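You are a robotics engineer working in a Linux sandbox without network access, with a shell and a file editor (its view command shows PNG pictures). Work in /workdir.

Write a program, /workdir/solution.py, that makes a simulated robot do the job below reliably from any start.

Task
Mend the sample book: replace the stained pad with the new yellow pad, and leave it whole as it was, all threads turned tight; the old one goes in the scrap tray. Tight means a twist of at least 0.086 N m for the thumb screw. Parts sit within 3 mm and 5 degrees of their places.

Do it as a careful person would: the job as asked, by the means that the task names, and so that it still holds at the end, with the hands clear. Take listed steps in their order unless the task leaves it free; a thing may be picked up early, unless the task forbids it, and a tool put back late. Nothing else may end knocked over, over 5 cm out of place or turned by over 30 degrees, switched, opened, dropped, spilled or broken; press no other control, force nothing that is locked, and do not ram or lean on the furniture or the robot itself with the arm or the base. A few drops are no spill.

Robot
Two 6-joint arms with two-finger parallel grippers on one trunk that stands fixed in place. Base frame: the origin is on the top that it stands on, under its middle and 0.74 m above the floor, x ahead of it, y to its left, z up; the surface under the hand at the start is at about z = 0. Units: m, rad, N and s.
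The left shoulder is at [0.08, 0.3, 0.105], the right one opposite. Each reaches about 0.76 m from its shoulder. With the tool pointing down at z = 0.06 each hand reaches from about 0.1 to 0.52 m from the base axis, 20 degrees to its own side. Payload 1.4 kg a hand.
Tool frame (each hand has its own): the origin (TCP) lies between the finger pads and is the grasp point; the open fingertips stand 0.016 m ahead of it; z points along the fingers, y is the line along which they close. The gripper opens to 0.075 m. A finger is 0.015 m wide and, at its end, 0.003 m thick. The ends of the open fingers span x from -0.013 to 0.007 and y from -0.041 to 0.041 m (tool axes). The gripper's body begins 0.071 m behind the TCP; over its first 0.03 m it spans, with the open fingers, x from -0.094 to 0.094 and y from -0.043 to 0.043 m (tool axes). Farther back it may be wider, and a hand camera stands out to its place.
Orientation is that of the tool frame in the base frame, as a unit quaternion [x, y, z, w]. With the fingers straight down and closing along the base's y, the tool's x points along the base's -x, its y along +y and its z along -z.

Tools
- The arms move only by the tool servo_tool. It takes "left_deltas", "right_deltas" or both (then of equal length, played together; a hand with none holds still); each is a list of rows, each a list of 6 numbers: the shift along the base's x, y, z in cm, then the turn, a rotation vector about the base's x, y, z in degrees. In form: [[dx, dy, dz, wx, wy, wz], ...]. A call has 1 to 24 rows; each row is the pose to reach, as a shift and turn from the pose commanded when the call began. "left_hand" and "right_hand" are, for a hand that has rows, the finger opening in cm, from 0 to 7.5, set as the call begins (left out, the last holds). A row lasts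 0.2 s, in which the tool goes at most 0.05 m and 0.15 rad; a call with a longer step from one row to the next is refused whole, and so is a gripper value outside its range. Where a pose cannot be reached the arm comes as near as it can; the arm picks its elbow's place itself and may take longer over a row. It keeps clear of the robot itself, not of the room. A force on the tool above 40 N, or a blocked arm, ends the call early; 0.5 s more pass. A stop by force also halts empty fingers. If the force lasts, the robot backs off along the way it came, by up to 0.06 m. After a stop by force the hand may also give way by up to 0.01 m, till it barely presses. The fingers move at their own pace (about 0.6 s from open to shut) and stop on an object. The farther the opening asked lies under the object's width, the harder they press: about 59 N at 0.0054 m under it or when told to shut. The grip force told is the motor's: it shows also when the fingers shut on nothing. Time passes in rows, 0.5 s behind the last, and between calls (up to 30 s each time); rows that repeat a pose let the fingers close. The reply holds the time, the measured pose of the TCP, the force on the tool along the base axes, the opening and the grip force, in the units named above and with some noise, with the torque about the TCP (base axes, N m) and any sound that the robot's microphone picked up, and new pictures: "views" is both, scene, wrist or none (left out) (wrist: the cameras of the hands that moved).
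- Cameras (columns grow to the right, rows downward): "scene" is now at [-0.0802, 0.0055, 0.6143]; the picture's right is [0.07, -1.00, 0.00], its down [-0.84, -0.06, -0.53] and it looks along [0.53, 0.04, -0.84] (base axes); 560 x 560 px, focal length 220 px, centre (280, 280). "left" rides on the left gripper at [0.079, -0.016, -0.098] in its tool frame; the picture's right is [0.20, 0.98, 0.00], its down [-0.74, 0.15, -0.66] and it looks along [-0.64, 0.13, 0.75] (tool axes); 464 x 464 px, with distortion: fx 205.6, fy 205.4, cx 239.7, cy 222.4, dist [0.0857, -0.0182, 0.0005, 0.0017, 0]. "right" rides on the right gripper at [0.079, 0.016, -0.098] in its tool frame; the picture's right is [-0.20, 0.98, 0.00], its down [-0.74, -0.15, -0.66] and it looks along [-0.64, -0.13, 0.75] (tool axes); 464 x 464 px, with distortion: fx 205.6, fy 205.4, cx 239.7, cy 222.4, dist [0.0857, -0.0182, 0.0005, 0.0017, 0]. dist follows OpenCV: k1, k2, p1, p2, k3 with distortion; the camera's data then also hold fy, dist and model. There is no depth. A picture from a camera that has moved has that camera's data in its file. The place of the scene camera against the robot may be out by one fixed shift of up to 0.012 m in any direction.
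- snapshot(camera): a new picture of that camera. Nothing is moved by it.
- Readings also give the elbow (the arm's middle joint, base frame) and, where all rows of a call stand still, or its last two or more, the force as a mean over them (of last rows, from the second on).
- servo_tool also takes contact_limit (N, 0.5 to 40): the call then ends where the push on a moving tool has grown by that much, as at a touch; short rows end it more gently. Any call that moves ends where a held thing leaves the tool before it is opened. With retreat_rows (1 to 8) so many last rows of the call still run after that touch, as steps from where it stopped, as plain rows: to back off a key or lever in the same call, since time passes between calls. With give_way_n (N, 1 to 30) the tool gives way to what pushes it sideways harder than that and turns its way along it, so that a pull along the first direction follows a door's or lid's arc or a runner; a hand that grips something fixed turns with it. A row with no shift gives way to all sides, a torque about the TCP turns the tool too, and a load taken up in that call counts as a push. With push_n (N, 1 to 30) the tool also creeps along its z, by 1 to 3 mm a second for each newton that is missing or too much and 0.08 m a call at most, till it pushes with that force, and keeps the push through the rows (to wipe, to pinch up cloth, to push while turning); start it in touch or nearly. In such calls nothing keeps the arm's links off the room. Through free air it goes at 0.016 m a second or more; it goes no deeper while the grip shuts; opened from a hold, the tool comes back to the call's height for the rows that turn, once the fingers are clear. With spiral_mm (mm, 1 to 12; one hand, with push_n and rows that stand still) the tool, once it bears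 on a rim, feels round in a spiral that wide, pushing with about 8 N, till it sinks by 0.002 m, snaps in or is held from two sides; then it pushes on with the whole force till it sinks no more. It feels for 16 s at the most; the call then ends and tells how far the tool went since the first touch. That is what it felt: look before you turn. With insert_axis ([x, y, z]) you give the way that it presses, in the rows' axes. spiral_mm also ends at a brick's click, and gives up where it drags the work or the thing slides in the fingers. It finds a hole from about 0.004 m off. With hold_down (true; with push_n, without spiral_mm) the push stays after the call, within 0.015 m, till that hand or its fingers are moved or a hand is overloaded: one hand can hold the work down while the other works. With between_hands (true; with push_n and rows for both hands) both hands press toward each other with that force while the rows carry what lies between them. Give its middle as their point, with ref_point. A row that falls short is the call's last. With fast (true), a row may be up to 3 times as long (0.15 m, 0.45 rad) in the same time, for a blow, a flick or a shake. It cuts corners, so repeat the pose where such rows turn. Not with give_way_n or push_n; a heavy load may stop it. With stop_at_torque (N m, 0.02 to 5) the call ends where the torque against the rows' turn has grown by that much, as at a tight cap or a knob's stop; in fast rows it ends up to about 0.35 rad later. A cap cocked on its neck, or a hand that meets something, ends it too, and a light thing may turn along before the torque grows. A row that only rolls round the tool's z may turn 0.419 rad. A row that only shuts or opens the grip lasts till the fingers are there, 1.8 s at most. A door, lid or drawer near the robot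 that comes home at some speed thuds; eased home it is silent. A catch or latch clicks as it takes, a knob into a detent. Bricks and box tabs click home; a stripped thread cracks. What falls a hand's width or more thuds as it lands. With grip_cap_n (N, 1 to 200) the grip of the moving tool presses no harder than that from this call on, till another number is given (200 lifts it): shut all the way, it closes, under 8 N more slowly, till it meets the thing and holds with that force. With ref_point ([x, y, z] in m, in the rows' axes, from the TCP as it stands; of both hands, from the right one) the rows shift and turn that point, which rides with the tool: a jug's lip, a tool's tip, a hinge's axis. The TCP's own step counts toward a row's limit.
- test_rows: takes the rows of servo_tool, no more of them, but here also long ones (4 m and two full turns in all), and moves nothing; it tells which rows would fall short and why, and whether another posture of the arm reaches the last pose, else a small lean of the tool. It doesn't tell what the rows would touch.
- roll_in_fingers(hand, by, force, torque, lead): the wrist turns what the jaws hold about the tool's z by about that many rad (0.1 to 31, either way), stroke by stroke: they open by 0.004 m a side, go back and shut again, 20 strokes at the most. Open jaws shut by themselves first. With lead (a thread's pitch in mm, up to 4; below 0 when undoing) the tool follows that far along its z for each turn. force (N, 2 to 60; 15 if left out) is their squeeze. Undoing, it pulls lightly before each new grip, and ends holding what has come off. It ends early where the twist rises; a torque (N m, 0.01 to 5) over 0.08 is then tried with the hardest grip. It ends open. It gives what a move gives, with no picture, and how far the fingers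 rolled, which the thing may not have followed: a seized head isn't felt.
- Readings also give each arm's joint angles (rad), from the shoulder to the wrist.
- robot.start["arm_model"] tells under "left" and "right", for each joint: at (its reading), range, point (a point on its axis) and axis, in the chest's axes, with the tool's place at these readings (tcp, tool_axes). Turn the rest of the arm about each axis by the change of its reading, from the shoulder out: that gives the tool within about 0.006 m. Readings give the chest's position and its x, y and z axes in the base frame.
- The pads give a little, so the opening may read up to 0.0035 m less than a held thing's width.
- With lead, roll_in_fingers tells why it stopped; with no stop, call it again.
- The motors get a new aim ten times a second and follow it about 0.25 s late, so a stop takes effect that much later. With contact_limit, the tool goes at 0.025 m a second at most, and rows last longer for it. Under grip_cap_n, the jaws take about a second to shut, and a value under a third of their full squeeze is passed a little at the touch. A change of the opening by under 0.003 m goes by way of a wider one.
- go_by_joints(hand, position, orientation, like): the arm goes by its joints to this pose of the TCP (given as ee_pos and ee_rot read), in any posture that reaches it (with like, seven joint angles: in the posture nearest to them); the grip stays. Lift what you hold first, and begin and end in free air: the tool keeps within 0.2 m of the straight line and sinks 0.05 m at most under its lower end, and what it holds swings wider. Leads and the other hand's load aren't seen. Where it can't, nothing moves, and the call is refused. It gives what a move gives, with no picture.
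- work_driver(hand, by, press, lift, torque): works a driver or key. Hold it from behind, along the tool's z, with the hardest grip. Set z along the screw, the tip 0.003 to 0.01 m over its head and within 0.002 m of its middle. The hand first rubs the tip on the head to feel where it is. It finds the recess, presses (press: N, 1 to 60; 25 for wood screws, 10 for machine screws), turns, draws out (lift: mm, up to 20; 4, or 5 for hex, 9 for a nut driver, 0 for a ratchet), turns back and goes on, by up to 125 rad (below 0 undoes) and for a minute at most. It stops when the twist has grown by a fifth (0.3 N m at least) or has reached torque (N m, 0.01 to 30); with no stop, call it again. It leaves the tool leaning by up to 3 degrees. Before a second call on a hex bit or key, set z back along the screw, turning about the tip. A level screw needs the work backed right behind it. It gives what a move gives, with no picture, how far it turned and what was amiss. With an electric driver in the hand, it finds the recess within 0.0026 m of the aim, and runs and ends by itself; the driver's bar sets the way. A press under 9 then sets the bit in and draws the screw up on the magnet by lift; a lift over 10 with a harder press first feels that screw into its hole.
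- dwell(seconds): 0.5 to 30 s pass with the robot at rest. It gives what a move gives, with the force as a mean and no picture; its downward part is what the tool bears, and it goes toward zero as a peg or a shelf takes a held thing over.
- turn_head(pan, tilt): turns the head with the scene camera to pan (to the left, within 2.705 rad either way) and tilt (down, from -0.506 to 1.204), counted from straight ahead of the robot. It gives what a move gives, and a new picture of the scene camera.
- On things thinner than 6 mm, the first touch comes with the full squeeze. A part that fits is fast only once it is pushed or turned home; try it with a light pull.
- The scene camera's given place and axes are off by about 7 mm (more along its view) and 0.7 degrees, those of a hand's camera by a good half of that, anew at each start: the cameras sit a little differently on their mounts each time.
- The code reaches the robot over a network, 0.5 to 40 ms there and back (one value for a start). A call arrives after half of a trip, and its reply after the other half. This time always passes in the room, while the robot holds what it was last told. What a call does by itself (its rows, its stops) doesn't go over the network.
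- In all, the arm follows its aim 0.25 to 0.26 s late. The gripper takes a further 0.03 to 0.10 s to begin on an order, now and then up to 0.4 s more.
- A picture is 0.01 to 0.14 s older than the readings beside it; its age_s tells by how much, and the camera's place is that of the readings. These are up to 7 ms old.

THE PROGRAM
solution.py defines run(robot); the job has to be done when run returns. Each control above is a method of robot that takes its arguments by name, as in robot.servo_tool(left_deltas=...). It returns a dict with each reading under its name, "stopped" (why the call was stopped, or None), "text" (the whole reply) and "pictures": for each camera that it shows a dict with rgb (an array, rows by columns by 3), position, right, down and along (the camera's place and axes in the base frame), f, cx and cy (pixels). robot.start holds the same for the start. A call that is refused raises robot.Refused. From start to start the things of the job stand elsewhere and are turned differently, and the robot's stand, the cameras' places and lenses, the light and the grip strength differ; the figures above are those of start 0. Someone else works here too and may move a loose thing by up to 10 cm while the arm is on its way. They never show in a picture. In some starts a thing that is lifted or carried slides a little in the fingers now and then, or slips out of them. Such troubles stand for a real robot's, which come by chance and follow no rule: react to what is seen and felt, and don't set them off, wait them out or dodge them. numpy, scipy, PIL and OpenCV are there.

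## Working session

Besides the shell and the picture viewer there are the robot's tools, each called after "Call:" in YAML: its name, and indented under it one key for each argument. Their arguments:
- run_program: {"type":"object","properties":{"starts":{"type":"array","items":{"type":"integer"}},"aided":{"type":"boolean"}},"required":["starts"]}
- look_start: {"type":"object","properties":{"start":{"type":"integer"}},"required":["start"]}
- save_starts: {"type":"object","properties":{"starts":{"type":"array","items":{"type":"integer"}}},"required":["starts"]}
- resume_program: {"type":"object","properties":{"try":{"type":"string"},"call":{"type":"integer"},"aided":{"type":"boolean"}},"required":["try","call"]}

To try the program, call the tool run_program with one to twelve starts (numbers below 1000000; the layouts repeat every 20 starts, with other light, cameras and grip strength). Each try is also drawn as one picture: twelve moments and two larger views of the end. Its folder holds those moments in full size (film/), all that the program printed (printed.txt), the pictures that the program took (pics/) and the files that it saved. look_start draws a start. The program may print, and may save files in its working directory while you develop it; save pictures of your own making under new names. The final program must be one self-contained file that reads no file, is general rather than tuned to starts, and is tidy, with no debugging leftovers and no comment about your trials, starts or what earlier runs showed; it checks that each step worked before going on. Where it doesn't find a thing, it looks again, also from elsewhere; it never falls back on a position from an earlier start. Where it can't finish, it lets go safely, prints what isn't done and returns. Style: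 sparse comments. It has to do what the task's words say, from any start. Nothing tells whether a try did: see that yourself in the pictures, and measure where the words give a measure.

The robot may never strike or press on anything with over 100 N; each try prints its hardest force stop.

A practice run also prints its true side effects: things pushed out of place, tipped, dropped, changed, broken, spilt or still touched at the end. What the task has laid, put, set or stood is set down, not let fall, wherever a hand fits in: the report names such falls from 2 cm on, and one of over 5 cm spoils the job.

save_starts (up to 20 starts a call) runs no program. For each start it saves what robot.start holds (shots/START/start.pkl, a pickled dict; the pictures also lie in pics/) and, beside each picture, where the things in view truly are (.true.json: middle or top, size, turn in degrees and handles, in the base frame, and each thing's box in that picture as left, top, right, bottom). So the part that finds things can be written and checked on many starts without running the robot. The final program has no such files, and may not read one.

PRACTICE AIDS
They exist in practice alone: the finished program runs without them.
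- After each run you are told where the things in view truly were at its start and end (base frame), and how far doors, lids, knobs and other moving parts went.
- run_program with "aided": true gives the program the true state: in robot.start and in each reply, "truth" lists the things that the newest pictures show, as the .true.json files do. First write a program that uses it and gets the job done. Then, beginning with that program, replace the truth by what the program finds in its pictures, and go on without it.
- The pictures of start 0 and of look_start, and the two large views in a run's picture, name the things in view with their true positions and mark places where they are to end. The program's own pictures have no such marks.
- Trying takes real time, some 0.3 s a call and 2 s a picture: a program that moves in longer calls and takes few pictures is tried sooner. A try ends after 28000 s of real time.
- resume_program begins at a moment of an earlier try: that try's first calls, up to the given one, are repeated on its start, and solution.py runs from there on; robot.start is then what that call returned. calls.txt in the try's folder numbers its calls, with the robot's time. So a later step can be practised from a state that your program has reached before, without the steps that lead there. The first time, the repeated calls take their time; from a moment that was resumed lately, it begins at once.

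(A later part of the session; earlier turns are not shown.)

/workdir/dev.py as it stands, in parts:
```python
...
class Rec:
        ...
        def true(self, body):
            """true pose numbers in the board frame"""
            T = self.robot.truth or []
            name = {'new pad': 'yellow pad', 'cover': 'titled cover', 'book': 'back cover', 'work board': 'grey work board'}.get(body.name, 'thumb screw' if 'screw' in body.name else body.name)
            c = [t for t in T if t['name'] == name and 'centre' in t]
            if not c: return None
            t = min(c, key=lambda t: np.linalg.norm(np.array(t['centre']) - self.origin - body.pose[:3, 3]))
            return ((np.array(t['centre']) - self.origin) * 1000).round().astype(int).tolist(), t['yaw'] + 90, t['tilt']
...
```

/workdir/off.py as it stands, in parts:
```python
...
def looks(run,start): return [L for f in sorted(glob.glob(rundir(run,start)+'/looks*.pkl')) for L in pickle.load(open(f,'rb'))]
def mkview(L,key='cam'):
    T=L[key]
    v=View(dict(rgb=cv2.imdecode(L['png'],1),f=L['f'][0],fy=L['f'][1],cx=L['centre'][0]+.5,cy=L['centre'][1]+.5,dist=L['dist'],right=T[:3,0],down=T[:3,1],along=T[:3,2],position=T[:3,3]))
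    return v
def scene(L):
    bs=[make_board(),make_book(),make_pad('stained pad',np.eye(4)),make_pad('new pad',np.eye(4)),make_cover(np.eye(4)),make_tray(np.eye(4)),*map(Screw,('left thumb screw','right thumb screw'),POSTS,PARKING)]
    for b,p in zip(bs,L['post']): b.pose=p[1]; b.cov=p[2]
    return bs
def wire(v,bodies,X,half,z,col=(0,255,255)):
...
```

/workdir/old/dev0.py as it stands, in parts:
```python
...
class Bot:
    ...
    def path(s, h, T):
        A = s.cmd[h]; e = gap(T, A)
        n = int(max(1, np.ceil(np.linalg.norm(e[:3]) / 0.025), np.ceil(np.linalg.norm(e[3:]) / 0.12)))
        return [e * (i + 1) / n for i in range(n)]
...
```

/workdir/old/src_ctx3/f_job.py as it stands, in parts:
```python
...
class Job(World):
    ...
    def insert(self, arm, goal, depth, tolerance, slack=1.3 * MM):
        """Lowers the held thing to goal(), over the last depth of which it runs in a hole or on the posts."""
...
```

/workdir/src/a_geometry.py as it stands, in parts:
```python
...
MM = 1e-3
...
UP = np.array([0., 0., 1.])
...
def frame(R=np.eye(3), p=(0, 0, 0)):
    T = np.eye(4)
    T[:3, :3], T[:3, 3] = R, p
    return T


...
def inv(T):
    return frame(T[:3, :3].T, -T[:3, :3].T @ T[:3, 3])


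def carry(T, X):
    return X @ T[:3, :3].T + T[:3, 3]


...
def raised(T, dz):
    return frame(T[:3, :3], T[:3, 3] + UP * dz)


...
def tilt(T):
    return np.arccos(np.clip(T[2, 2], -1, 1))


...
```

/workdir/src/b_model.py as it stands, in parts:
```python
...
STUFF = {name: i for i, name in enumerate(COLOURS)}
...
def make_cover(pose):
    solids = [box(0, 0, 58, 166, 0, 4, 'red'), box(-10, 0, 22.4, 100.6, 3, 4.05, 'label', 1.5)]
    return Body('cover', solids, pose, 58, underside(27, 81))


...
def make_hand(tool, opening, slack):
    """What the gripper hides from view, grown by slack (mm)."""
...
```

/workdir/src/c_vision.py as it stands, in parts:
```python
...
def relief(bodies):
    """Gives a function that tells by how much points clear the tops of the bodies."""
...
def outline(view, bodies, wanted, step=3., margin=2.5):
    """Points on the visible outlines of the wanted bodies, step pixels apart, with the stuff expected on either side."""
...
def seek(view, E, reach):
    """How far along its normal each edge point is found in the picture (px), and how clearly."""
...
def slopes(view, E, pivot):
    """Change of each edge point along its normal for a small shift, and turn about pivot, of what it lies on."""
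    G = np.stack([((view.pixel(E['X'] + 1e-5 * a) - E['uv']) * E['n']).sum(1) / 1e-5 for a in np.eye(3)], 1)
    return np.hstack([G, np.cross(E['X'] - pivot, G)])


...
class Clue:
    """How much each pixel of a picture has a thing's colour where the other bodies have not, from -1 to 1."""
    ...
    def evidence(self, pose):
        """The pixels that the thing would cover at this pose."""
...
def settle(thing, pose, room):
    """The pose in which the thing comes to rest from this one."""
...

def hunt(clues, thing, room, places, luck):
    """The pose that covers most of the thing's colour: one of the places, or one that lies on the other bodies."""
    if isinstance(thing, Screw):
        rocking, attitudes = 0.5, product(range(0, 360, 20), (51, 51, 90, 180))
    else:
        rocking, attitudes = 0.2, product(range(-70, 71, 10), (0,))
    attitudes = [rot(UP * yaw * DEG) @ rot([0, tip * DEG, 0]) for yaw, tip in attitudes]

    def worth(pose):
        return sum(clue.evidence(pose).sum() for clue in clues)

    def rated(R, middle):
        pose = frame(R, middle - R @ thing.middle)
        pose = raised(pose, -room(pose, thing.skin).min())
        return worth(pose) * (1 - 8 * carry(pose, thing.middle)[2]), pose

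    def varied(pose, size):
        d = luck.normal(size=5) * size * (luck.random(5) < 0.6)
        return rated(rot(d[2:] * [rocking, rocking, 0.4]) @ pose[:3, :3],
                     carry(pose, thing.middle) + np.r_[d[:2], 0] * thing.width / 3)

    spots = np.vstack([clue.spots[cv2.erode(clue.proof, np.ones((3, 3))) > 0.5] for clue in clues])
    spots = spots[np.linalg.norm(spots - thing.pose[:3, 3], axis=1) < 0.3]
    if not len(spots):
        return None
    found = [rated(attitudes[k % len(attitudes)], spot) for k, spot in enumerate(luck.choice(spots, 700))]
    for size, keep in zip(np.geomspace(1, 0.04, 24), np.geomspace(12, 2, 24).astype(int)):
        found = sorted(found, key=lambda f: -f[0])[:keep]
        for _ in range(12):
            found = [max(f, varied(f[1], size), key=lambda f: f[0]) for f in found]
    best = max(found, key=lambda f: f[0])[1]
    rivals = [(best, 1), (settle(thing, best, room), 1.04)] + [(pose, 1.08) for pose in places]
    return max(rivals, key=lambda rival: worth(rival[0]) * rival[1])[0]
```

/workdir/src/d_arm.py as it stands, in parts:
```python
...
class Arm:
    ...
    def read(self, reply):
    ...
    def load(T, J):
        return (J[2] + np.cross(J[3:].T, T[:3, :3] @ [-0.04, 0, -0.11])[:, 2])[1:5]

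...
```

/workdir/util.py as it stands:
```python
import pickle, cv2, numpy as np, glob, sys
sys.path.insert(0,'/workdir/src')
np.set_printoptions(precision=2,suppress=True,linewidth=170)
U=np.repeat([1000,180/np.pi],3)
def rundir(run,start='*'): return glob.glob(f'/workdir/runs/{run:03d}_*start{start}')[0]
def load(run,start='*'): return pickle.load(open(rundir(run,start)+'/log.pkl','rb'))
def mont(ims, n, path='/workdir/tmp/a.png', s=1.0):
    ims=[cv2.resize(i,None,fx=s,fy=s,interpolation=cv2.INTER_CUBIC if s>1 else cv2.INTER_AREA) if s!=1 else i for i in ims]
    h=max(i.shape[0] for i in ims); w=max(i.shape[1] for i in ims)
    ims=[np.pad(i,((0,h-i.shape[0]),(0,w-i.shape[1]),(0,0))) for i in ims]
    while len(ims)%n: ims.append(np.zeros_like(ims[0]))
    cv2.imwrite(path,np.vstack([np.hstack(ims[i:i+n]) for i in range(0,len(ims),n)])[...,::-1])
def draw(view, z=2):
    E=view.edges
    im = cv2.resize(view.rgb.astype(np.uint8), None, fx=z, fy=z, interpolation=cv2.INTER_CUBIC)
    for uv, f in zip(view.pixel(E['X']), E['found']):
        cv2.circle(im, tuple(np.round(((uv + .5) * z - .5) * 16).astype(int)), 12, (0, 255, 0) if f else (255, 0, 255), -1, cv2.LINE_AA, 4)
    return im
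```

View /workdir/tmp/a.png

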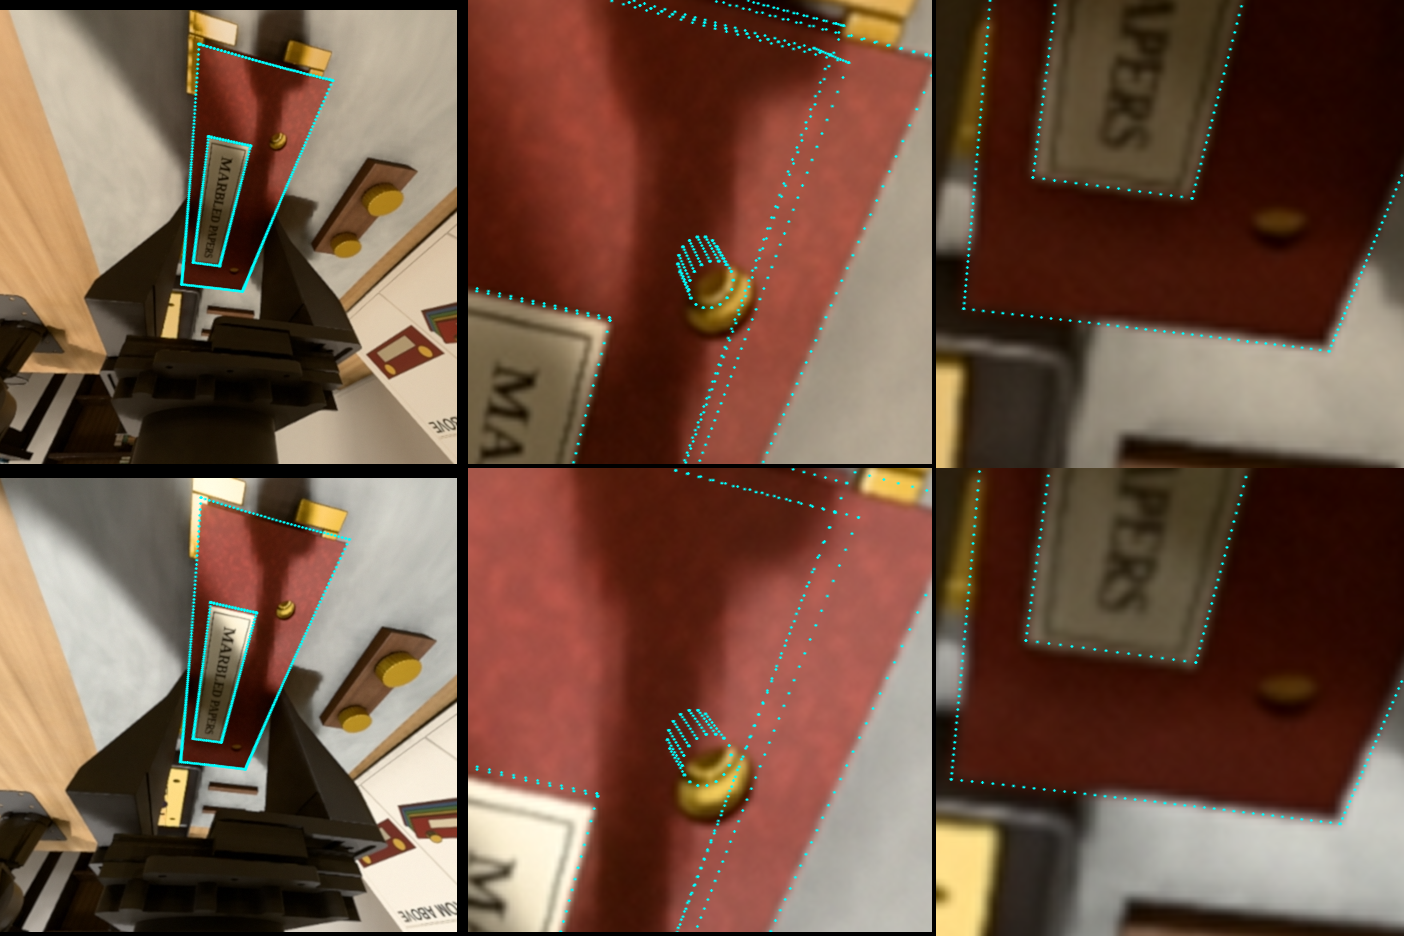

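```bash
cd /workdir; cat > tmp/cr.py <<'E'
import sys; sys.path.insert(0,'/workdir')
from off import *
import collections
C=collections.defaultdict(list)
for run,start in [(21,s) for s in (1,3,4,7,8,12,13)]+[(22,s) for s in (1,5,9,15)]:
    LK=[L for L in looks(run,start) if L['held']=='cover' and np.linalg.norm(L['tool'][:2,3])<.03 and L['n']>330 and L['post'][4][1][2,3]>.0455]
    per=collections.defaultdict(list); err=[]
    for L in LK[:8]:
        v=mkview(L); bs=scene(L); hand=make_hand(v.pose@inv(L['mount']),L['opening'],1.2)
        E=outline(v,bs+[hand],bs,1.5); r,w=seek(v,E,2); g=slopes(v,E,np.zeros(3))[:,:3]
        t=L['truth'][4]; off=np.array(L['truth'][0][0])-[25,0,12]; err.append(carry(bs[4].pose,UP*2*MM)*1000-(np.array(t[0])-off))
        for i in np.flatnonzero(w>0):
            X=E['X'][i]*1000; ax=int(abs(E['along'][i,0])>abs(E['along'][i,1]))
            if abs(E['along'][i,2])>.5*np.linalg.norm(E['along'][i]) or ax==0: continue
            nm=bs[E['body'][i]].name[:5]; own=list(STUFF)[E['own'][i]]
            per[(nm,own,int(round(X[1]/6)*6),int(np.sign(X[0])) if own=='brass' else 0)].append(r[i]/g[i,ax]*1000)
    print(run,start,len(LK),np.mean(err,0) if err else '')
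    for k,x in per.items(): C[k].append((np.median(x),len(x)/len(LK[:8])))
for k in sorted(C):
    a=np.array(C[k])
    if len(a)>3: print(k,len(a),'dy %.2f sd %.2f n %.0f'%(a[:,0].mean(),a[:,0].std(),a[:,1].mean()))
E
python tmp/cr.py; python tmp/e.py 22 | grep -v slide
```

```text
21 1 0 
21 3 0 
21 4 0 
21 7 0 
21 8 0 
21 12 0 
21 13 0 
22 1 30 [-0.13  0.66  0.24]
22 5 4 [-0.71  0.56  0.02]
22 9 28 [-0.2   1.38  0.24]
22 15 63 [-0.34  0.4   0.2 ]
('cover', 'label', -48, 0) 4 dy 0.01 sd 0.20 n 6
('cover', 'red', 84, 0) 4 dy 0.00 sd 0.01 n 27
('left ', 'brass', 12, 1) 4 dy 0.01 sd 0.05 n 11
('left ', 'brass', 18, 1) 4 dy 0.10 sd 0.31 n 2
('left ', 'brass', 30, 1) 4 dy -0.65 sd 0.57 n 3
('left ', 'brass', 36, 1) 4 dy 0.18 sd 1.11 n 6
('right', 'brass', -36, 1) 4 dy -0.02 sd 0.04 n 10
('right', 'brass', -30, 1) 4 dy -0.33 sd 0.28 n 2
('right', 'brass', -18, 1) 4 dy -0.22 sd 0.53 n 3
('right', 'brass', -12, 1) 4 dy -1.12 sd 0.19 n 2
('work ', 'brass', -90, -1) 4 dy -0.08 sd 0.28 n 1
('work ', 'brass', 60, -1) 4 dy 0.51 sd 0.14 n 2
('work ', 'brass', 90, 1) 4 dy -0.07 sd 0.05 n 29
('work ', 'wood', -48, 0) 4 dy 0.05 sd 0.05 n 13
('work ', 'wood', 48, 0) 4 dy -0.01 sd 0.02 n 29
book l -         4 mean [-0.36  0.12 -0.  ] sd [0.2  0.15 0.  ]
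book l cover     4 mean [-0.21 -0.13 -0.  ] sd [0.31 0.23 0.  ]
book l screw     4 mean [-0.29 -0.1  -0.04] sd [0.31 0.16 0.05]
book l w pad     4 mean [-0.27 -0.15  0.  ] sd [0.32 0.26 0.  ]
book r -         4 mean [-0.22  0.2  -0.  ] sd [0.4  0.04 0.  ]
book r d pad     4 mean [-0.26  0.15 -0.  ] sd [0.33 0.27 0.  ]
book r screw     1 mean [-0.68 -0.18  0.09] sd [0. 0. 0.]
cover l away     4 mean [-0.08  0.04  0.26] sd [0.08 0.08 0.07]
cover l book     4 mean [-0.38  0.87  0.24] sd [0.12 0.37 0.22]
d pad r away     4 mean [-0.39  0.09  0.23] sd [0.25 0.32 0.16]
d pad r book     4 mean [-0.27  0.32  0.41] sd [0.19 0.28 0.31]
screw l away     4 mean [-0.24  0.44  0.03] sd [0.36 0.77 0.13]
screw l book     4 mean [-0.87 -0.03 -0.26] sd [0.71 0.37 0.26]
screw r away     2 mean [-0.71  1.04 -0.74] sd [0.46 0.36 0.55]
screw r book     1 mean [-0.16  0.72 -0.31] sd [0. 0. 0.]
w pad l away     4 mean [-0.49 -0.27  0.28] sd [0.26 0.16 0.31]
w pad l book     4 mean [-0.14  0.17  0.62] sd [0.19 0.25 0.12]
```

```bash
cd /workdir; cp -r src old/src_ctx6; sed -i "s/box(-10, 0, 22.4, 100.6, 3, 4.05, 'label', 1.5)/box(-10, 0, 22.4, 100.6, 3.97, 4.03, 'label', 1.5)/" src/b_model.py; cat >> off.py <<'E'
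def refit(L,stages=NEAR):
    """repeats a look from its result, with the recorded covariances"""
    v=mkview(L); bs=scene(L); hand=make_hand(v.pose@inv(L['mount']),L['opening'],1.2)
    held=[b for b in bs if b.name==L['held']]
    fit(v,L['cov']+1e-10*np.eye(6),bs+[hand],bs,[hand]+held,0,stages)
    return v,bs,hand
E
cat > tmp/cr.py <<'E'
import sys; sys.path.insert(0,'/workdir')
from off import *
import collections
C=collections.defaultdict(list); A=[]
for run,start in [(17,s) for s in (1,2,3,4,5,6,7,10,13,15)]+[(21,s) for s in (1,3,4,7,8,12,13)]+[(22,s) for s in (1,5,9,15)]:
    LK=[L for L in looks(run,start) if L['held']=='cover' and np.linalg.norm(L['tool'][:2,3])<.03 and L['n']>330 and .0455<L['post'][4][1][2,3]<.053]
    per=collections.defaultdict(list); err=[]; LK=LK[::len(LK)//6+1]
    for L in LK:
        e0=carry(L['post'][4][1],UP*2*MM)*1000
        v,bs,hand=refit(L)
        E=outline(v,bs+[hand],bs,1.5); r,w=seek(v,E,2); g=slopes(v,E,np.zeros(3))[:,:3]
        t=L['truth'][4]; off=np.array(L['truth'][0][0])-[25,0,12]; err.append(np.r_[e0,carry(bs[4].pose,UP*2*MM)*1000]-np.tile(np.array(t[0])-off,2))
        for i in np.flatnonzero(w>0):
            X=E['X'][i]*1000; ax=int(abs(E['along'][i,0])>abs(E['along'][i,1]))
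            if abs(E['along'][i,2])>.5*np.linalg.norm(E['along'][i]) or E['body'][i]!=4: continue
            own=list(STUFF)[E['own'][i]]
            per[(own,'xy'[ax],int(np.sign(X[ax]-(-10,0)[ax])))].append(r[i]/g[i,ax]*1000)
    if err: print(run,start,len(LK),np.mean(err,0)); A.append(np.mean(err,0))
    for k,x in per.items(): C[k].append((np.median(x),len(x)/len(LK)))
print(np.mean(A,0),np.std(A,0))
for k in sorted(C):
    a=np.array(C[k]); print(k,len(a),'d %.2f sd %.2f n %.0f'%(a[:,0].mean(),a[:,0].std(),a[:,1].mean()))
E
python tmp/cr.py; ls runs/021_start1
```

```text
17 1 4 [-0.06  0.26  0.54 -0.07 -0.    0.59]
17 2 6 [-0.6   0.46  0.32 -0.57  0.34  0.51]
17 3 1 [-0.02  0.41  0.4  -0.07  0.17  0.16]
17 5 1 [0.09 0.72 0.31 0.07 0.59 0.36]
17 6 6 [-0.59  0.52 -0.18 -0.62  0.23 -0.02]
17 7 2 [-0.41  0.91 -0.12 -0.41  0.51 -0.03]
17 10 5 [-0.23  0.24  0.1  -0.25 -0.16 -0.01]
17 15 2 [-0.18  0.37  0.45 -0.23  0.32  0.58]
22 1 6 [-0.54  1.47  0.59 -0.52  1.26  0.62]
22 5 3 [-0.72  0.5   0.13 -0.72  0.31  0.17]
22 9 6 [-0.17  1.16  0.21 -0.18  0.9   0.32]
22 15 6 [-0.47  0.27  0.26 -0.46  0.16  0.39]
[-0.32  0.61  0.25 -0.34  0.38  0.3 ] [0.25 0.37 0.23 0.24 0.37 0.24]
('label', 'x', -1) 12 d 0.08 sd 0.08 n 38
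('label', 'x', 1) 12 d -0.01 sd 0.05 n 38
('label', 'y', -1) 12 d 0.07 sd 0.27 n 15
('label', 'y', 1) 12 d -0.06 sd 0.03 n 22
('red', 'x', -1) 12 d 0.01 sd 0.02 n 64
('red', 'x', 1) 12 d -0.06 sd 0.03 n 92
('red', 'y', -1) 4 d 0.02 sd 0.06 n 38
('red', 'y', 1) 12 d 0.17 sd 0.12 n 25
calls.txt
film.png
fit
log.pkl
notes.txt
printed.txt
solution.py
start.pkl
state_begun.pkl
state_cover.pkl
state_covered.pkl
state_old.pkl
state_outl.pkl
state_outr.pkl
state_overc.pkl
state_overl.pkl
state_overn.pkl
state_parkedl.pkl
state_parkedr.pkl
state_stacked.pkl
```

```bash
cd /workdir; cat > tmp/ev.py <<'E'
import sys; sys.path.insert(0,'/workdir')
from off import *
import time,re,os
cases=[]
for a in sys.argv[2:]:
    run,start=map(int,a.split(':')); LK=looks(run,start)
    for l in open(rundir(run,start)+'/notes.txt'):
        if ' HUNT ' in l and sys.argv[1] in l:
            n=int(l.split()[0]); Ls=[L for L in LK if L['n']<=n][-3:]; bs=scene(Ls[-1]); i=[k for k,b in enumerate(bs) if b.name in l][0]
            cases.append((a,n,i,Ls))
ims=[]
for a,n,i,Ls in cases:
    clues=[]
    for L in Ls:
        v=mkview(L); bs=scene(L); th=bs[i]; others=[b for b in bs if b is not th]
        clues.append(Clue(v,others+[make_hand(v.pose@inv(L['mount']),L['opening'],1.2)],th))
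    room=relief(others); t=Ls[-1]['truth'][i]; out=[]
    for seed in range(int(os.environ.get('N',2))):
        t0=time.time(); P=hunt(clues,th,room,[],np.random.default_rng(seed)); ev=np.concatenate([c.evidence(P) for c in clues])
        mid=carry(P,UP*(2.5*MM if i>5 else th.middle[2]))*1000
        out.append('%s tilt %3.0f head %4.0f ev %.0f/%d'%((mid-t[0]).round(1),tilt(P)/DEG,np.arctan2(P[1,2],P[0,2])/DEG,ev.sum(),np.count_nonzero(ev)))
    print(a,n,t,'%.0fs'%(time.time()-t0),' | '.join(out),flush=True)
    th.pose=P; ims+=[wire(c.view,[th],mid,*((28,4) if i>5 else (112,1))) for c in clues]
mont(ims,6)
E
python tmp/ev.py screw 22:9 22:5
```

```text
22:9 637 ([72, 39, 23], 163.0, 90) 1s [ 1.7  0.6 -0.2] tilt  90 head  -18 ev 1238/1545 | [ 1.7  0.6 -0.2] tilt  90 head  -18 ev 1237/1545
22:9 685 ([69, 132, 20], 76.0, 49) 1s [ 0.4 -3.   4.9] tilt 165 head  -14 ev 1187/1818 | [ 0.2 -2.9  5. ] tilt 165 head  -12 ev 1192/1815
22:9 721 ([55, 112, 20], 204.0, 48) 1s [-0.2 -4.1  4.4] tilt 169 head   22 ev 1271/2001 | [-0.1 -4.2  4.2] tilt 170 head   40 ev 1269/2003
22:9 756 ([60, 121, 23], 98.0, 90) 1s [-0.1 -0.6 -0.2] tilt  90 head   92 ev 936/1692 | [ 0.1 -0.4 -0.2] tilt  90 head   94 ev 927/1707
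22:9 792 ([68, 132, 20], -6.0, 48) 1s [0.4 0.5 0. ] tilt  52 head   64 ev 1242/1698 | [0.2 0.5 0. ] tilt  52 head   63 ev 1244/1702
22:9 1214 ([17, -57, 54], 72.0, 45) 1s [ 2.3 -0.7  5.4] tilt 169 head   39 ev 2030/2574 | [ 2.2 -0.9  5.5] tilt 168 head   48 ev 2031/2584
22:9 1260 ([72, -133, 23], 86.0, 90) 1s [ 0.1  1.6 -0.2] tilt  90 head  -91 ev 1087/1646 | [ 0.1  1.6 -0.2] tilt  90 head  -90 ev 1085/1645
22:9 1293 ([70, -130, 20], 106.0, 48) 1s [0.8 0.5 0. ] tilt  52 head  -63 ev 1438/1878 | [0.7 0.2 0. ] tilt  52 head  -65 ev 1432/1889
22:9 1406 ([67, -130, 20], 109.0, 49) 1s [-0.2  0.2  0. ] tilt  52 head  -61 ev 1465/1900 | [-0.3 -0.2  0. ] tilt  52 head  -60 ev 1467/1899
22:9 1523 ([11, -53, 53], -5.0, 41) 1s [-3.3  2.8  7.1] tilt 164 head   -2 ev 2384/2647 | [-3.5  2.5  7.2] tilt 163 head    8 ev 2392/2636
22:9 1558 ([-69, -59, 23], -36.0, 90) 1s [ 0.3  0.4 -0.2] tilt  90 head  142 ev 1416/1710 | [ 0.4  0.4 -0.2] tilt  90 head  142 ev 1416/1710
22:9 1590 ([-71, -52, 20], 13.0, 49) 1s [-1.2  2.1  5.2] tilt 163 head   88 ev 1388/1871 | [-2.1  2.3  5.5] tilt 161 head   62 ev 1388/1875
```

View /workdir/tmp/a.png

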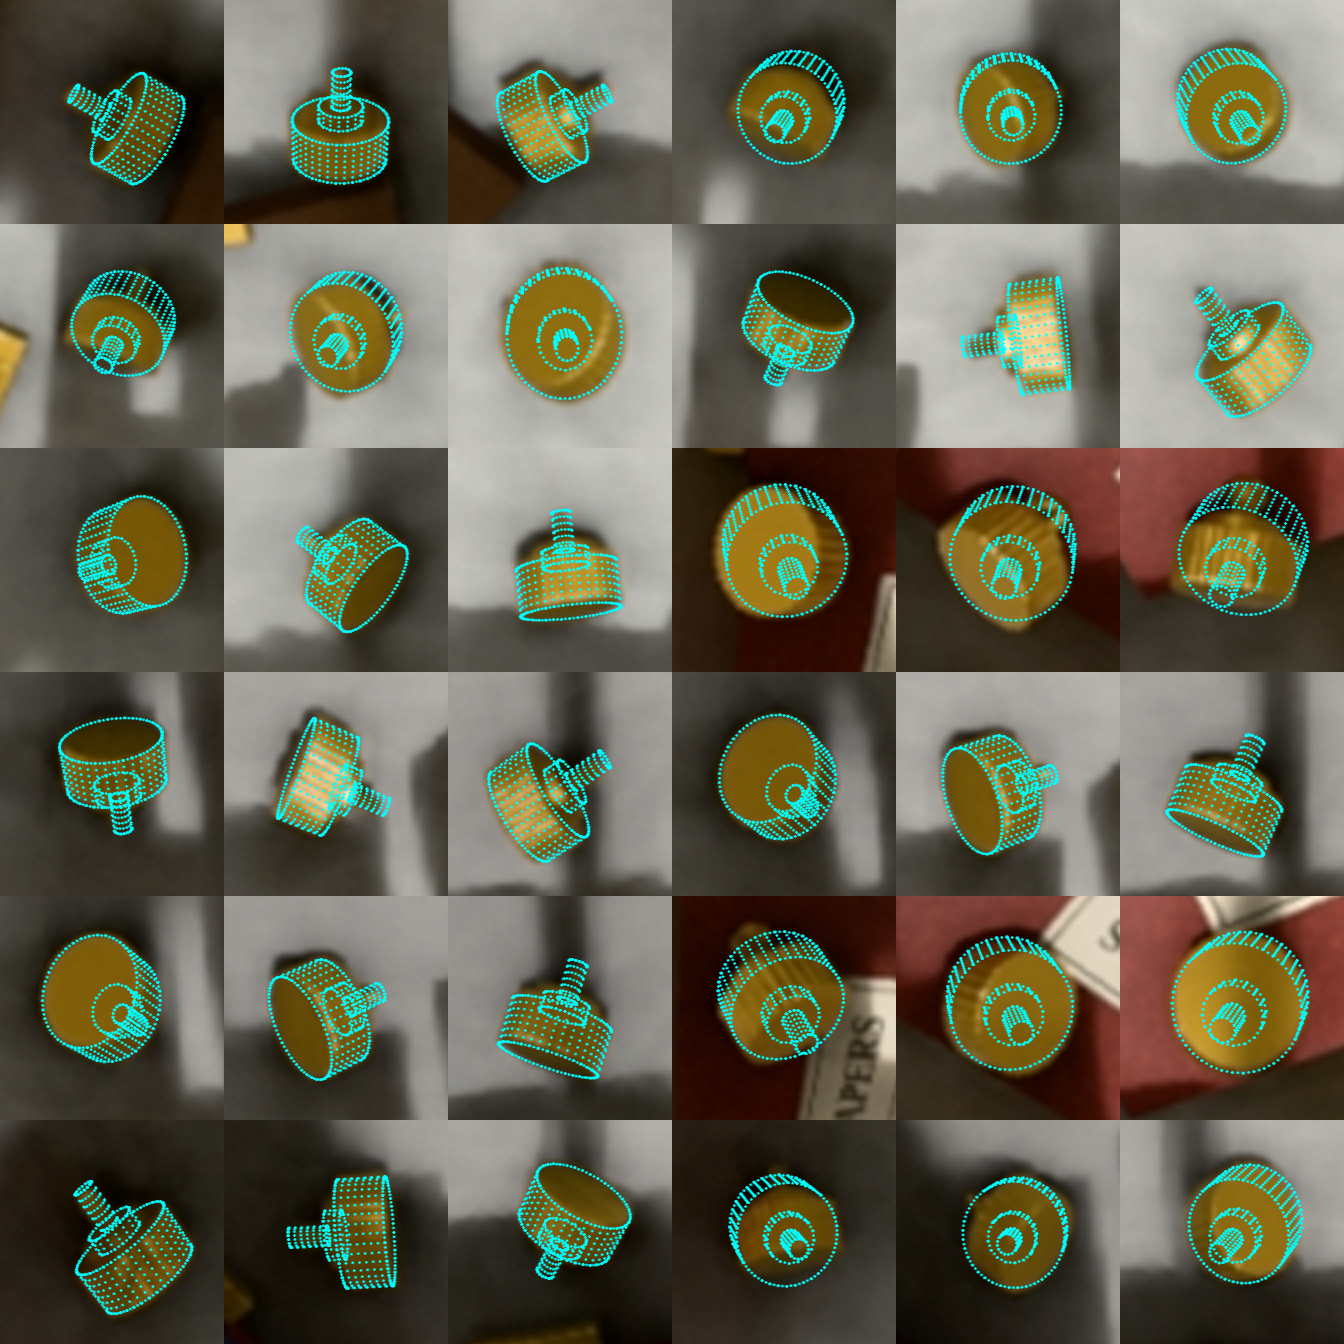

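```bash
cd /workdir; python - <<'E'
import re
p='src/c_vision.py'; s=open(p).read()
a=s.index('def hunt(')
s=s[:a]+'''def hunt(clues, thing, room, places, luck):
    """The pose that covers most of the thing's colour: one of the places, or one that lies on the other bodies."""
    if isinstance(thing, Screw):
        rocking, attitudes = 0.4, [(0, 180), (0, 0), *product(range(0, 360, 20), (25, 51, 90))]
    else:
        rocking, attitudes = 0.2, product(range(-70, 71, 10), (0,))
    attitudes = [rot(UP * yaw * DEG) @ rot([0, tip * DEG, 0]) for yaw, tip in attitudes]

    def worth(pose):
        return sum(clue.evidence(pose).sum() for clue in clues)

    def rated(R, middle):
        pose = frame(R, middle - R @ thing.middle)
        pose = raised(pose, -room(pose, thing.skin).min())
        return worth(pose) * (1 - 8 * carry(pose, thing.middle)[2]), pose

    def climb(found, size, rocking):
        for _ in range(12):
            d = luck.normal(size=5) * size * (luck.random(5) < 0.6)
            R, middle = found[1][:3, :3], carry(found[1], thing.middle)
            other = rated(rot(d[2:] * [rocking, rocking, 0.4]) @ R, middle + np.r_[d[:2], 0] * thing.width / 3)
            found = other if other[0] > found[0] else found
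        return found

    def best(found, count):
        return sorted(found, key=lambda f: -f[0])[:count]

    spots = np.vstack([clue.spots[cv2.erode(clue.proof, np.ones((3, 3))) > 0.5] for clue in clues])
    spots = spots[np.linalg.norm(spots - thing.pose[:3, 3], axis=1) < 0.3]
    if not len(spots):
        return None
    found = best([rated(attitudes[k % len(attitudes)], spot) for k, spot in enumerate(luck.choice(spots, 700))], 8)
    for size in (1, 0.7, 0.5):
        found = best([climb(f, size, rocking) for f in found], 8)
    found += [climb(climb(rated(R, carry(found[0][1], thing.middle)), 0.4, 0), 0.25, 0) for R in attitudes]
    for size, keep in zip(np.geomspace(0.5, 0.04, 20), np.geomspace(24, 3, 20).astype(int)):
        found = [climb(f, size, rocking) for f in best(found, keep)]
    rivals = [(pose, 1) for _, pose in found] + [(settle(thing, pose, room), 1.04) for _, pose in found]
    return max(rivals + [(pose, 1.08) for pose in places], key=lambda rival: worth(rival[0]) * rival[1])[0]
'''
open(p,'w').write(s)
E
N=3 python tmp/ev.py screw 22:9 22:5
```

```text
22:9 637 ([72, 39, 23], 163.0, 90) 3s [ 1.3  0.4 -0.2] tilt  90 head  -15 ev 1239/1553 | [ 1.6  0.7 -0.2] tilt  90 head  -18 ev 1238/1544 | [ 1.6  0.5 -0.2] tilt  90 head  -15 ev 1233/1566
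22:9 685 ([69, 132, 20], 76.0, 49) 2s [1.  1.2 0. ] tilt  52 head  -98 ev 1198/1781 | [0.8 0.9 0. ] tilt  52 head  -95 ev 1217/1765 | [0.5 0.9 0. ] tilt  52 head  -95 ev 1214/1776
22:9 721 ([55, 112, 20], 204.0, 48) 3s [0.2 0.6 0. ] tilt  52 head  -89 ev 1313/1914 | [-0.   0.7  0. ] tilt  52 head  -88 ev 1311/1918 | [0.1 0.6 0. ] tilt  52 head  -88 ev 1314/1915
22:9 756 ([60, 121, 23], 98.0, 90) 2s [ 0.4 -0.6 -0.2] tilt  90 head   97 ev 926/1709 | [ 0.2 -0.1 -0.2] tilt  90 head   99 ev 930/1708 | [ 0.4 -0.5 -0.2] tilt  90 head   94 ev 933/1699
22:9 792 ([68, 132, 20], -6.0, 48) 2s [0.1 0.6 0. ] tilt  52 head   61 ev 1237/1704 | [0.2 0.6 0. ] tilt  52 head   63 ev 1243/1701 | [-0.   0.6  0. ] tilt  52 head   57 ev 1241/1684
22:9 1214 ([17, -57, 54], 72.0, 45) 2s [ 2.1 -1.1  6. ] tilt 165 head   30 ev 2051/2583 | [-0.3  0.7  1. ] tilt  52 head  -34 ev 2149/2307 | [ 1.8 -0.6  5.6] tilt 167 head   25 ev 2037/2594
22:9 1260 ([72, -133, 23], 86.0, 90) 3s [ 0.3  1.7 -0.2] tilt  90 head  -91 ev 1081/1652 | [ 0.4  1.8 -0.2] tilt  90 head  -90 ev 1089/1635 | [ 0.1  1.3 -0.2] tilt  90 head  -90 ev 1086/1645
22:9 1293 ([70, -130, 20], 106.0, 48) 3s [0.5 0.3 0. ] tilt  52 head  -60 ev 1451/1860 | [0.6 0.3 0. ] tilt  52 head  -62 ev 1449/1879 | [0.5 0.4 0. ] tilt  52 head  -63 ev 1446/1884
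22:9 1406 ([67, -130, 20], 109.0, 49) 2s [-0.1 -0.1  0. ] tilt  52 head  -63 ev 1471/1906 | [-0.2  0.   0. ] tilt  52 head  -61 ev 1476/1896 | [-0.3  0.   0. ] tilt  52 head  -61 ev 1477/1897
22:9 1523 ([11, -53, 53], -5.0, 41) 3s [0.2 0.1 2. ] tilt  52 head  143 ev 2373/2575 | [0.3 0.3 2. ] tilt  52 head  147 ev 2380/2611 | [-3.4  2.7  7.1] tilt 164 head    6 ev 2391/2645
22:9 1558 ([-69, -59, 23], -36.0, 90) 2s [ 0.4  0.5 -0.2] tilt  90 head  143 ev 1416/1716 | [ 0.4  0.5 -0.2] tilt  90 head  144 ev 1416/1711 | [ 0.4  0.5 -0.2] tilt  90 head  142 ev 1418/1701
22:9 1590 ([-71, -52, 20], 13.0, 49) 3s [-0.2 -0.6  0. ] tilt  52 head  118 ev 1426/1790 | [-0.6 -0.3  0. ] tilt  52 head  115 ev 1412/1781 | [ 0.1 -0.3  0. ] tilt  52 head  121 ev 1415/1803
```

```bash
cd /workdir; python - <<'E'
p='src/c_vision.py'; s=open(p).read()
s=s.replace('''        return worth(pose) * (1 - 8 * carry(pose, thing.middle)[2]), pose
''','''        unsteady = -0.995 < R[2, 2] < -0.35
        return worth(pose) * (1 - 8 * carry(pose, thing.middle)[2]) * (1 - 0.1 * unsteady), pose
''')
open(p,'w').write(s)
E
N=3 python tmp/ev.py screw 22:9 22:5 | grep -E "1214|1523|1590|685"; N=1 python tmp/ev.py pad 22:9 22:5;  N=1 python tmp/ev.py cover 22:9 22:5; grep -h -E " tray " runs/02[12]_*/notes.txt | cut -c1-140; cat runs/022_start5/notes.txt | grep -E "TROUBLE|HUNT"
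```

```text
22:9 685 ([69, 132, 20], 76.0, 49) 3s [0.5 0.9 0. ] tilt  52 head  -95 ev 1218/1768 | [0.3 1.  0. ] tilt  52 head  -93 ev 1211/1771 | [0.6 0.9 0. ] tilt  52 head  -93 ev 1220/1762
22:9 1214 ([17, -57, 54], 72.0, 45) 2s [-0.2  1.   1. ] tilt  52 head  -38 ev 2148/2330 | [-0.5  0.5  1. ] tilt  52 head  -30 ev 2145/2292 | [-0.3  0.5  1. ] tilt  52 head  -30 ev 2147/2296
22:9 1523 ([11, -53, 53], -5.0, 41) 2s [0.6 0.7 2. ] tilt  52 head  151 ev 2380/2606 | [0.6 0.8 2. ] tilt  52 head  151 ev 2382/2610 | [-1.8  2.6  5.5] tilt 174 head   16 ev 2265/2631
22:9 1590 ([-71, -52, 20], 13.0, 49) 2s [-0.2 -0.5  0. ] tilt  52 head  119 ev 1428/1791 | [ 0.  -0.2  0. ] tilt  52 head  121 ev 1421/1797 | [-0.1 -0.3  0. ] tilt  52 head  121 ev 1417/1795
22:9 324 ([-48, -172, 32], -5.0, 8) 3s [ 0.5 -0.5 -0.1] tilt   8 head  -95 ev 21929/44812
22:9 331 ([-48, -172, 32], -5.0, 8) 3s [ 0.5 -0.3 -0.1] tilt   8 head  -94 ev 18671/37441
22:9 395 ([-44, 166, 24], 0.0, 2) 3s [ 0.7  0.2 -0.4] tilt   2 head  -89 ev 42220/44477
22:9 402 ([-44, 166, 24], 0.0, 2) 3s [ 1.1 -0.  -0.4] tilt   2 head  -90 ev 34561/36375
22:9 443 ([-1, -1, 39], 0.0, 0) 3s [ 0.6  0.1 -0.5] tilt   0 head   45 ev 41372/43943
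22:5 259 ([-21, -66, 39], 0.0, 0) 3s [ 0.4  0.2 -0.5] tilt   0 head   90 ev 15864/30638
22:5 270 ([-21, -66, 39], 0.0, 0) 3s [ 1.4 -0.3 -0.5] tilt   0 head   44 ev 30817/52177
22:5 445 ([42, -223, 25], 0.0, 0) 3s [ 1.   0.3 -0.7] tilt   0 head  -83 ev 20569/41022
22:5 452 ([42, -223, 25], 0.0, 0) 3s [ 0.9 -0.  -0.7] tilt   0 head -136 ev 24425/51976
22:5 459 ([42, -223, 25], 0.0, 0) 2s [-1.   0.  -0.7] tilt   0 head -144 ev 14070/26489
22:5 466 ([42, -223, 25], 0.0, 0) 2s [ 1.3  0.4 -0.7] tilt   0 head -155 ev 21694/42392
22:9 264 ([14, 87, 42], -6.0, 19) 2s [-0.3  0.2 -0.2] tilt  20 head   84 ev 31199/35665
279 tray 0.70 [ -55.06 -225.15   12.     -0.     -0.     -0.2 ] true ([-55, -225, 23], 0.0, 0)
277 tray 0.68 [ -55.22 -224.35   12.     -0.     -0.     -0.28] true ([-55, -225, 23], 0.0, 0)
298 tray 0.19 [ -54.06 -225.1    12.     -0.     -0.      1.14] true ([-55, -225, 23], 0.0, 0)
298 TROUBLE Trouble('the scrap tray is not in its place')
334 tray 0.01 [ -62.94 -222.25   12.     -0.      0.      0.34] true ([-55, -225, 23], 0.0, 0)
334 TROUBLE Trouble('the scrap tray is not in its place')
370 tray 0.00 [ -62.65 -222.05   12.     -0.     -0.      0.06] true ([-55, -225, 23], 0.0, 0)
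370 TROUBLE Trouble('the scrap tray is not in its place')
405 tray 0.10 [ -60.9  -222.12   12.     -0.      0.      2.03] true ([-55, -225, 23], 0.0, 0)
405 TROUBLE Trouble('the scrap tray is not in its place')
485 tray 0.57 [ -55.06 -228.79   12.     -0.     -0.     -0.24] true ([-55, -225, 23], 0.0, 0)
352 tray 0.75 [ -55.36 -224.29   12.     -0.     -0.     -0.14] true ([-55, -225, 23], 0.0, 0)
251 TROUBLE Trouble('the stained pad slipped out of the fingers')
259 HUNT stained pad [-20.2  -65.66  38.5 ] tilt 0 head 0 ev 15849/30528 true ([-21, -66, 39], 0.0, 0)
270 HUNT stained pad [-19.93 -66.22  38.5 ] tilt 0 head -1 ev 30850/52161 true ([-21, -66, 39], 0.0, 0)
298 TROUBLE Trouble('the scrap tray is not in its place')
334 TROUBLE Trouble('the scrap tray is not in its place')
370 TROUBLE Trouble('the scrap tray is not in its place')
405 TROUBLE Trouble('the scrap tray is not in its place')
437 TROUBLE Trouble('the stained pad slipped out of the fingers')
445 HUNT stained pad [  42.85 -222.86   24.3 ] tilt 0 head -1 ev 20525/41075 true ([42, -223, 25], 0.0, 0)
452 HUNT stained pad [  43.14 -223.14   24.3 ] tilt 0 head -1 ev 24359/51904 true ([42, -223, 25], 0.0, 0)
459 HUNT stained pad [  41.33 -222.29   24.3 ] tilt 0 head -1 ev 14089/26240 true ([42, -223, 25], 0.0, 0)
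466 HUNT stained pad [  43.3  -222.67   24.3 ] tilt 0 head -1 ev 21705/42393 true ([42, -223, 25], 0.0, 0)
```

```bash
cd /workdir; cat > tmp/tv.py <<'E'
import sys; sys.path.insert(0,'/workdir')
from off import *
ims=[]
for st in (1,5,9,15):
    ns=[int(l.split()[0]) for l in open(rundir(22,st)+'/notes.txt') if ' tray 0' in l]; LK=looks(22,st)
    for n in ns[:2]:
        L=[L for L in LK if L['n']<=n][-1]; v=mkview(L); bs=scene(L); print(st,n,L['truth'][5],bs[5].pose[:3,3]*1000)
        v.rgb=255*(v.rgb/255)**0.6
        ims.append(wire(v,[bs[5]],(v.pose[:3,3]+v.pose[:3,2]*.2)*1000,232,1))
mont(ims,3)
E
python tmp/tv.py; python -c "
import json,glob
for t in json.load(open(glob.glob('shots/0/pics/*scene*.true.json')[0])) if isinstance(json.load(open(glob.glob('shots/0/pics/*scene*.true.json')[0])),list) else json.load(open(glob.glob('shots/0/pics/*scene*.true.json')[0]))['things']: print(str(t)[:260])"
```

```text
1 279 ([-55, -225, 23], 0.0, 0) [ -55.06 -225.15   12.  ]
5 298 ([-55, -225, 23], 0.0, 0) [ -54.06 -225.1    12.  ]
5 334 ([-55, -225, 23], 0.0, 0) [ -62.94 -222.25   12.  ]
9 352 ([-55, -225, 23], 0.0, 0) [ -55.36 -224.29   12.  ]
15 277 ([-55, -225, 23], 0.0, 0) [ -55.22 -224.35   12.  ]
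{'name': 'blue pad', 'centre': [0.332, 0.023, 0.02], 'size': [0.16, 0.052, 0.009], 'yaw': -90.0, 'tilt': 0, 'foot_top_z': [0.016, 0.025], 'box': [255, 276, 305, 281]}
{'name': 'green pad', 'centre': [0.332, 0.023, 0.029], 'size': [0.16, 0.052, 0.009], 'yaw': -90.0, 'tilt': 0, 'foot_top_z': [0.025, 0.034], 'box': [255, 275, 305, 279]}
{'name': 'yellow pad', 'centre': [0.272, 0.248, 0.025], 'size': [0.16, 0.052, 0.009], 'yaw': -90.0, 'tilt': 0, 'foot_top_z': [0.02, 0.029], 'box': [179, 274, 234, 292]}
{'name': 'titled cover', 'centre': [0.332, 0.023, 0.045], 'size': [0.166, 0.058, 0.004], 'yaw': -90.0, 'tilt': 0, 'foot_top_z': [0.043, 0.047], 'box': [253, 259, 307, 277]}
{'name': 'thumb screw', 'centre': [0.347, 0.078, 0.049], 'size': [0.022, 0.022, 0.021], 'yaw': -90.0, 'tilt': 0, 'foot_top_z': [0.039, 0.06], 'box': [260, 257, 267, 265]}
{'name': 'thumb screw', 'centre': [0.347, -0.032, 0.049], 'size': [0.022, 0.022, 0.021], 'yaw': -90.0, 'tilt': 0, 'foot_top_z': [0.039, 0.06], 'box': [295, 259, 302, 267]}
{'name': 'stained pad', 'centre': [0.332, 0.023, 0.038], 'size': [0.16, 0.052, 0.009], 'yaw': -90.0, 'tilt': 0, 'foot_top_z': [0.034, 0.043], 'box': [255, 274, 306, 278]}
{'name': 'scrap tray', 'top': [0.277, -0.202, 0.016], 'size': [0.196, 0.086], 'yaw': -90.0}
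{'name': 'scrap tray', 'centre': [0.277, -0.202, 0.023], 'size': [0.205, 0.095, 0.022], 'yaw': -90.0, 'tilt': 0, 'foot_top_z': [0.012, 0.034], 'box': [318, 274, 390, 307]}
{'name': 'leaflet', 'centre': [0.635, 0.119, 0.133], 'size': [0.42, 0.193, 0.265], 'yaw': -92.0, 'tilt': 0, 'foot_top_z': [0.0, 0.265], 'box': [194, 131, 325, 233]}
{'name': 'grey work board', 'centre': [0.357, 0.023, 0.012], 'size': [0.68, 0.3, 0.024], 'yaw': -90.0, 'tilt': 0, 'foot_top_z': [0.0, 0.024], 'box': [166, 230, 393, 317]}
{'name': 'back cover', 'centre': [0.332, 0.023, 0.029], 'size': [0.166, 0.058, 0.034], 'yaw': -90.0, 'tilt': 0, 'foot_top_z': [0.012, 0.046], 'box': [254, 276, 306, 282]}
{'name': 'blue paste cloth', 'centre': [0.282, -0.62, 0.027], 'corners': [[0.351, -0.654, 0.006], [0.231, -0.511, 0.012], [0.21, -0.544, 0.02], [0.302, -0.696, 0.006]], 'top_z': 0.067, 'own_corners': [[0.344, -0.62, 0.015], [0.302, -0.696, 0.006], [0.351, -0.6
{'name': 'rag tray', 'centre': [0.387, -0.632, 0.007], 'size': [0.19, 0.4, 0.014], 'yaw': -90.0, 'tilt': 0, 'foot_top_z': [0.0, 0.014], 'box': [430, 227, 540, 332]}
{'name': 'yellow duster', 'centre': [0.514, -0.643, 0.024], 'corners': [[0.565, -0.721, 0.006], [0.57, -0.567, 0.017], [0.421, -0.615, 0.007], [0.434, -0.681, 0.006]], 'top_z': 0.057, 'own_corners': [[0.421, -0.615, 0.007], [0.455, -0.665, 0.006], [0.565, -0.7
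```

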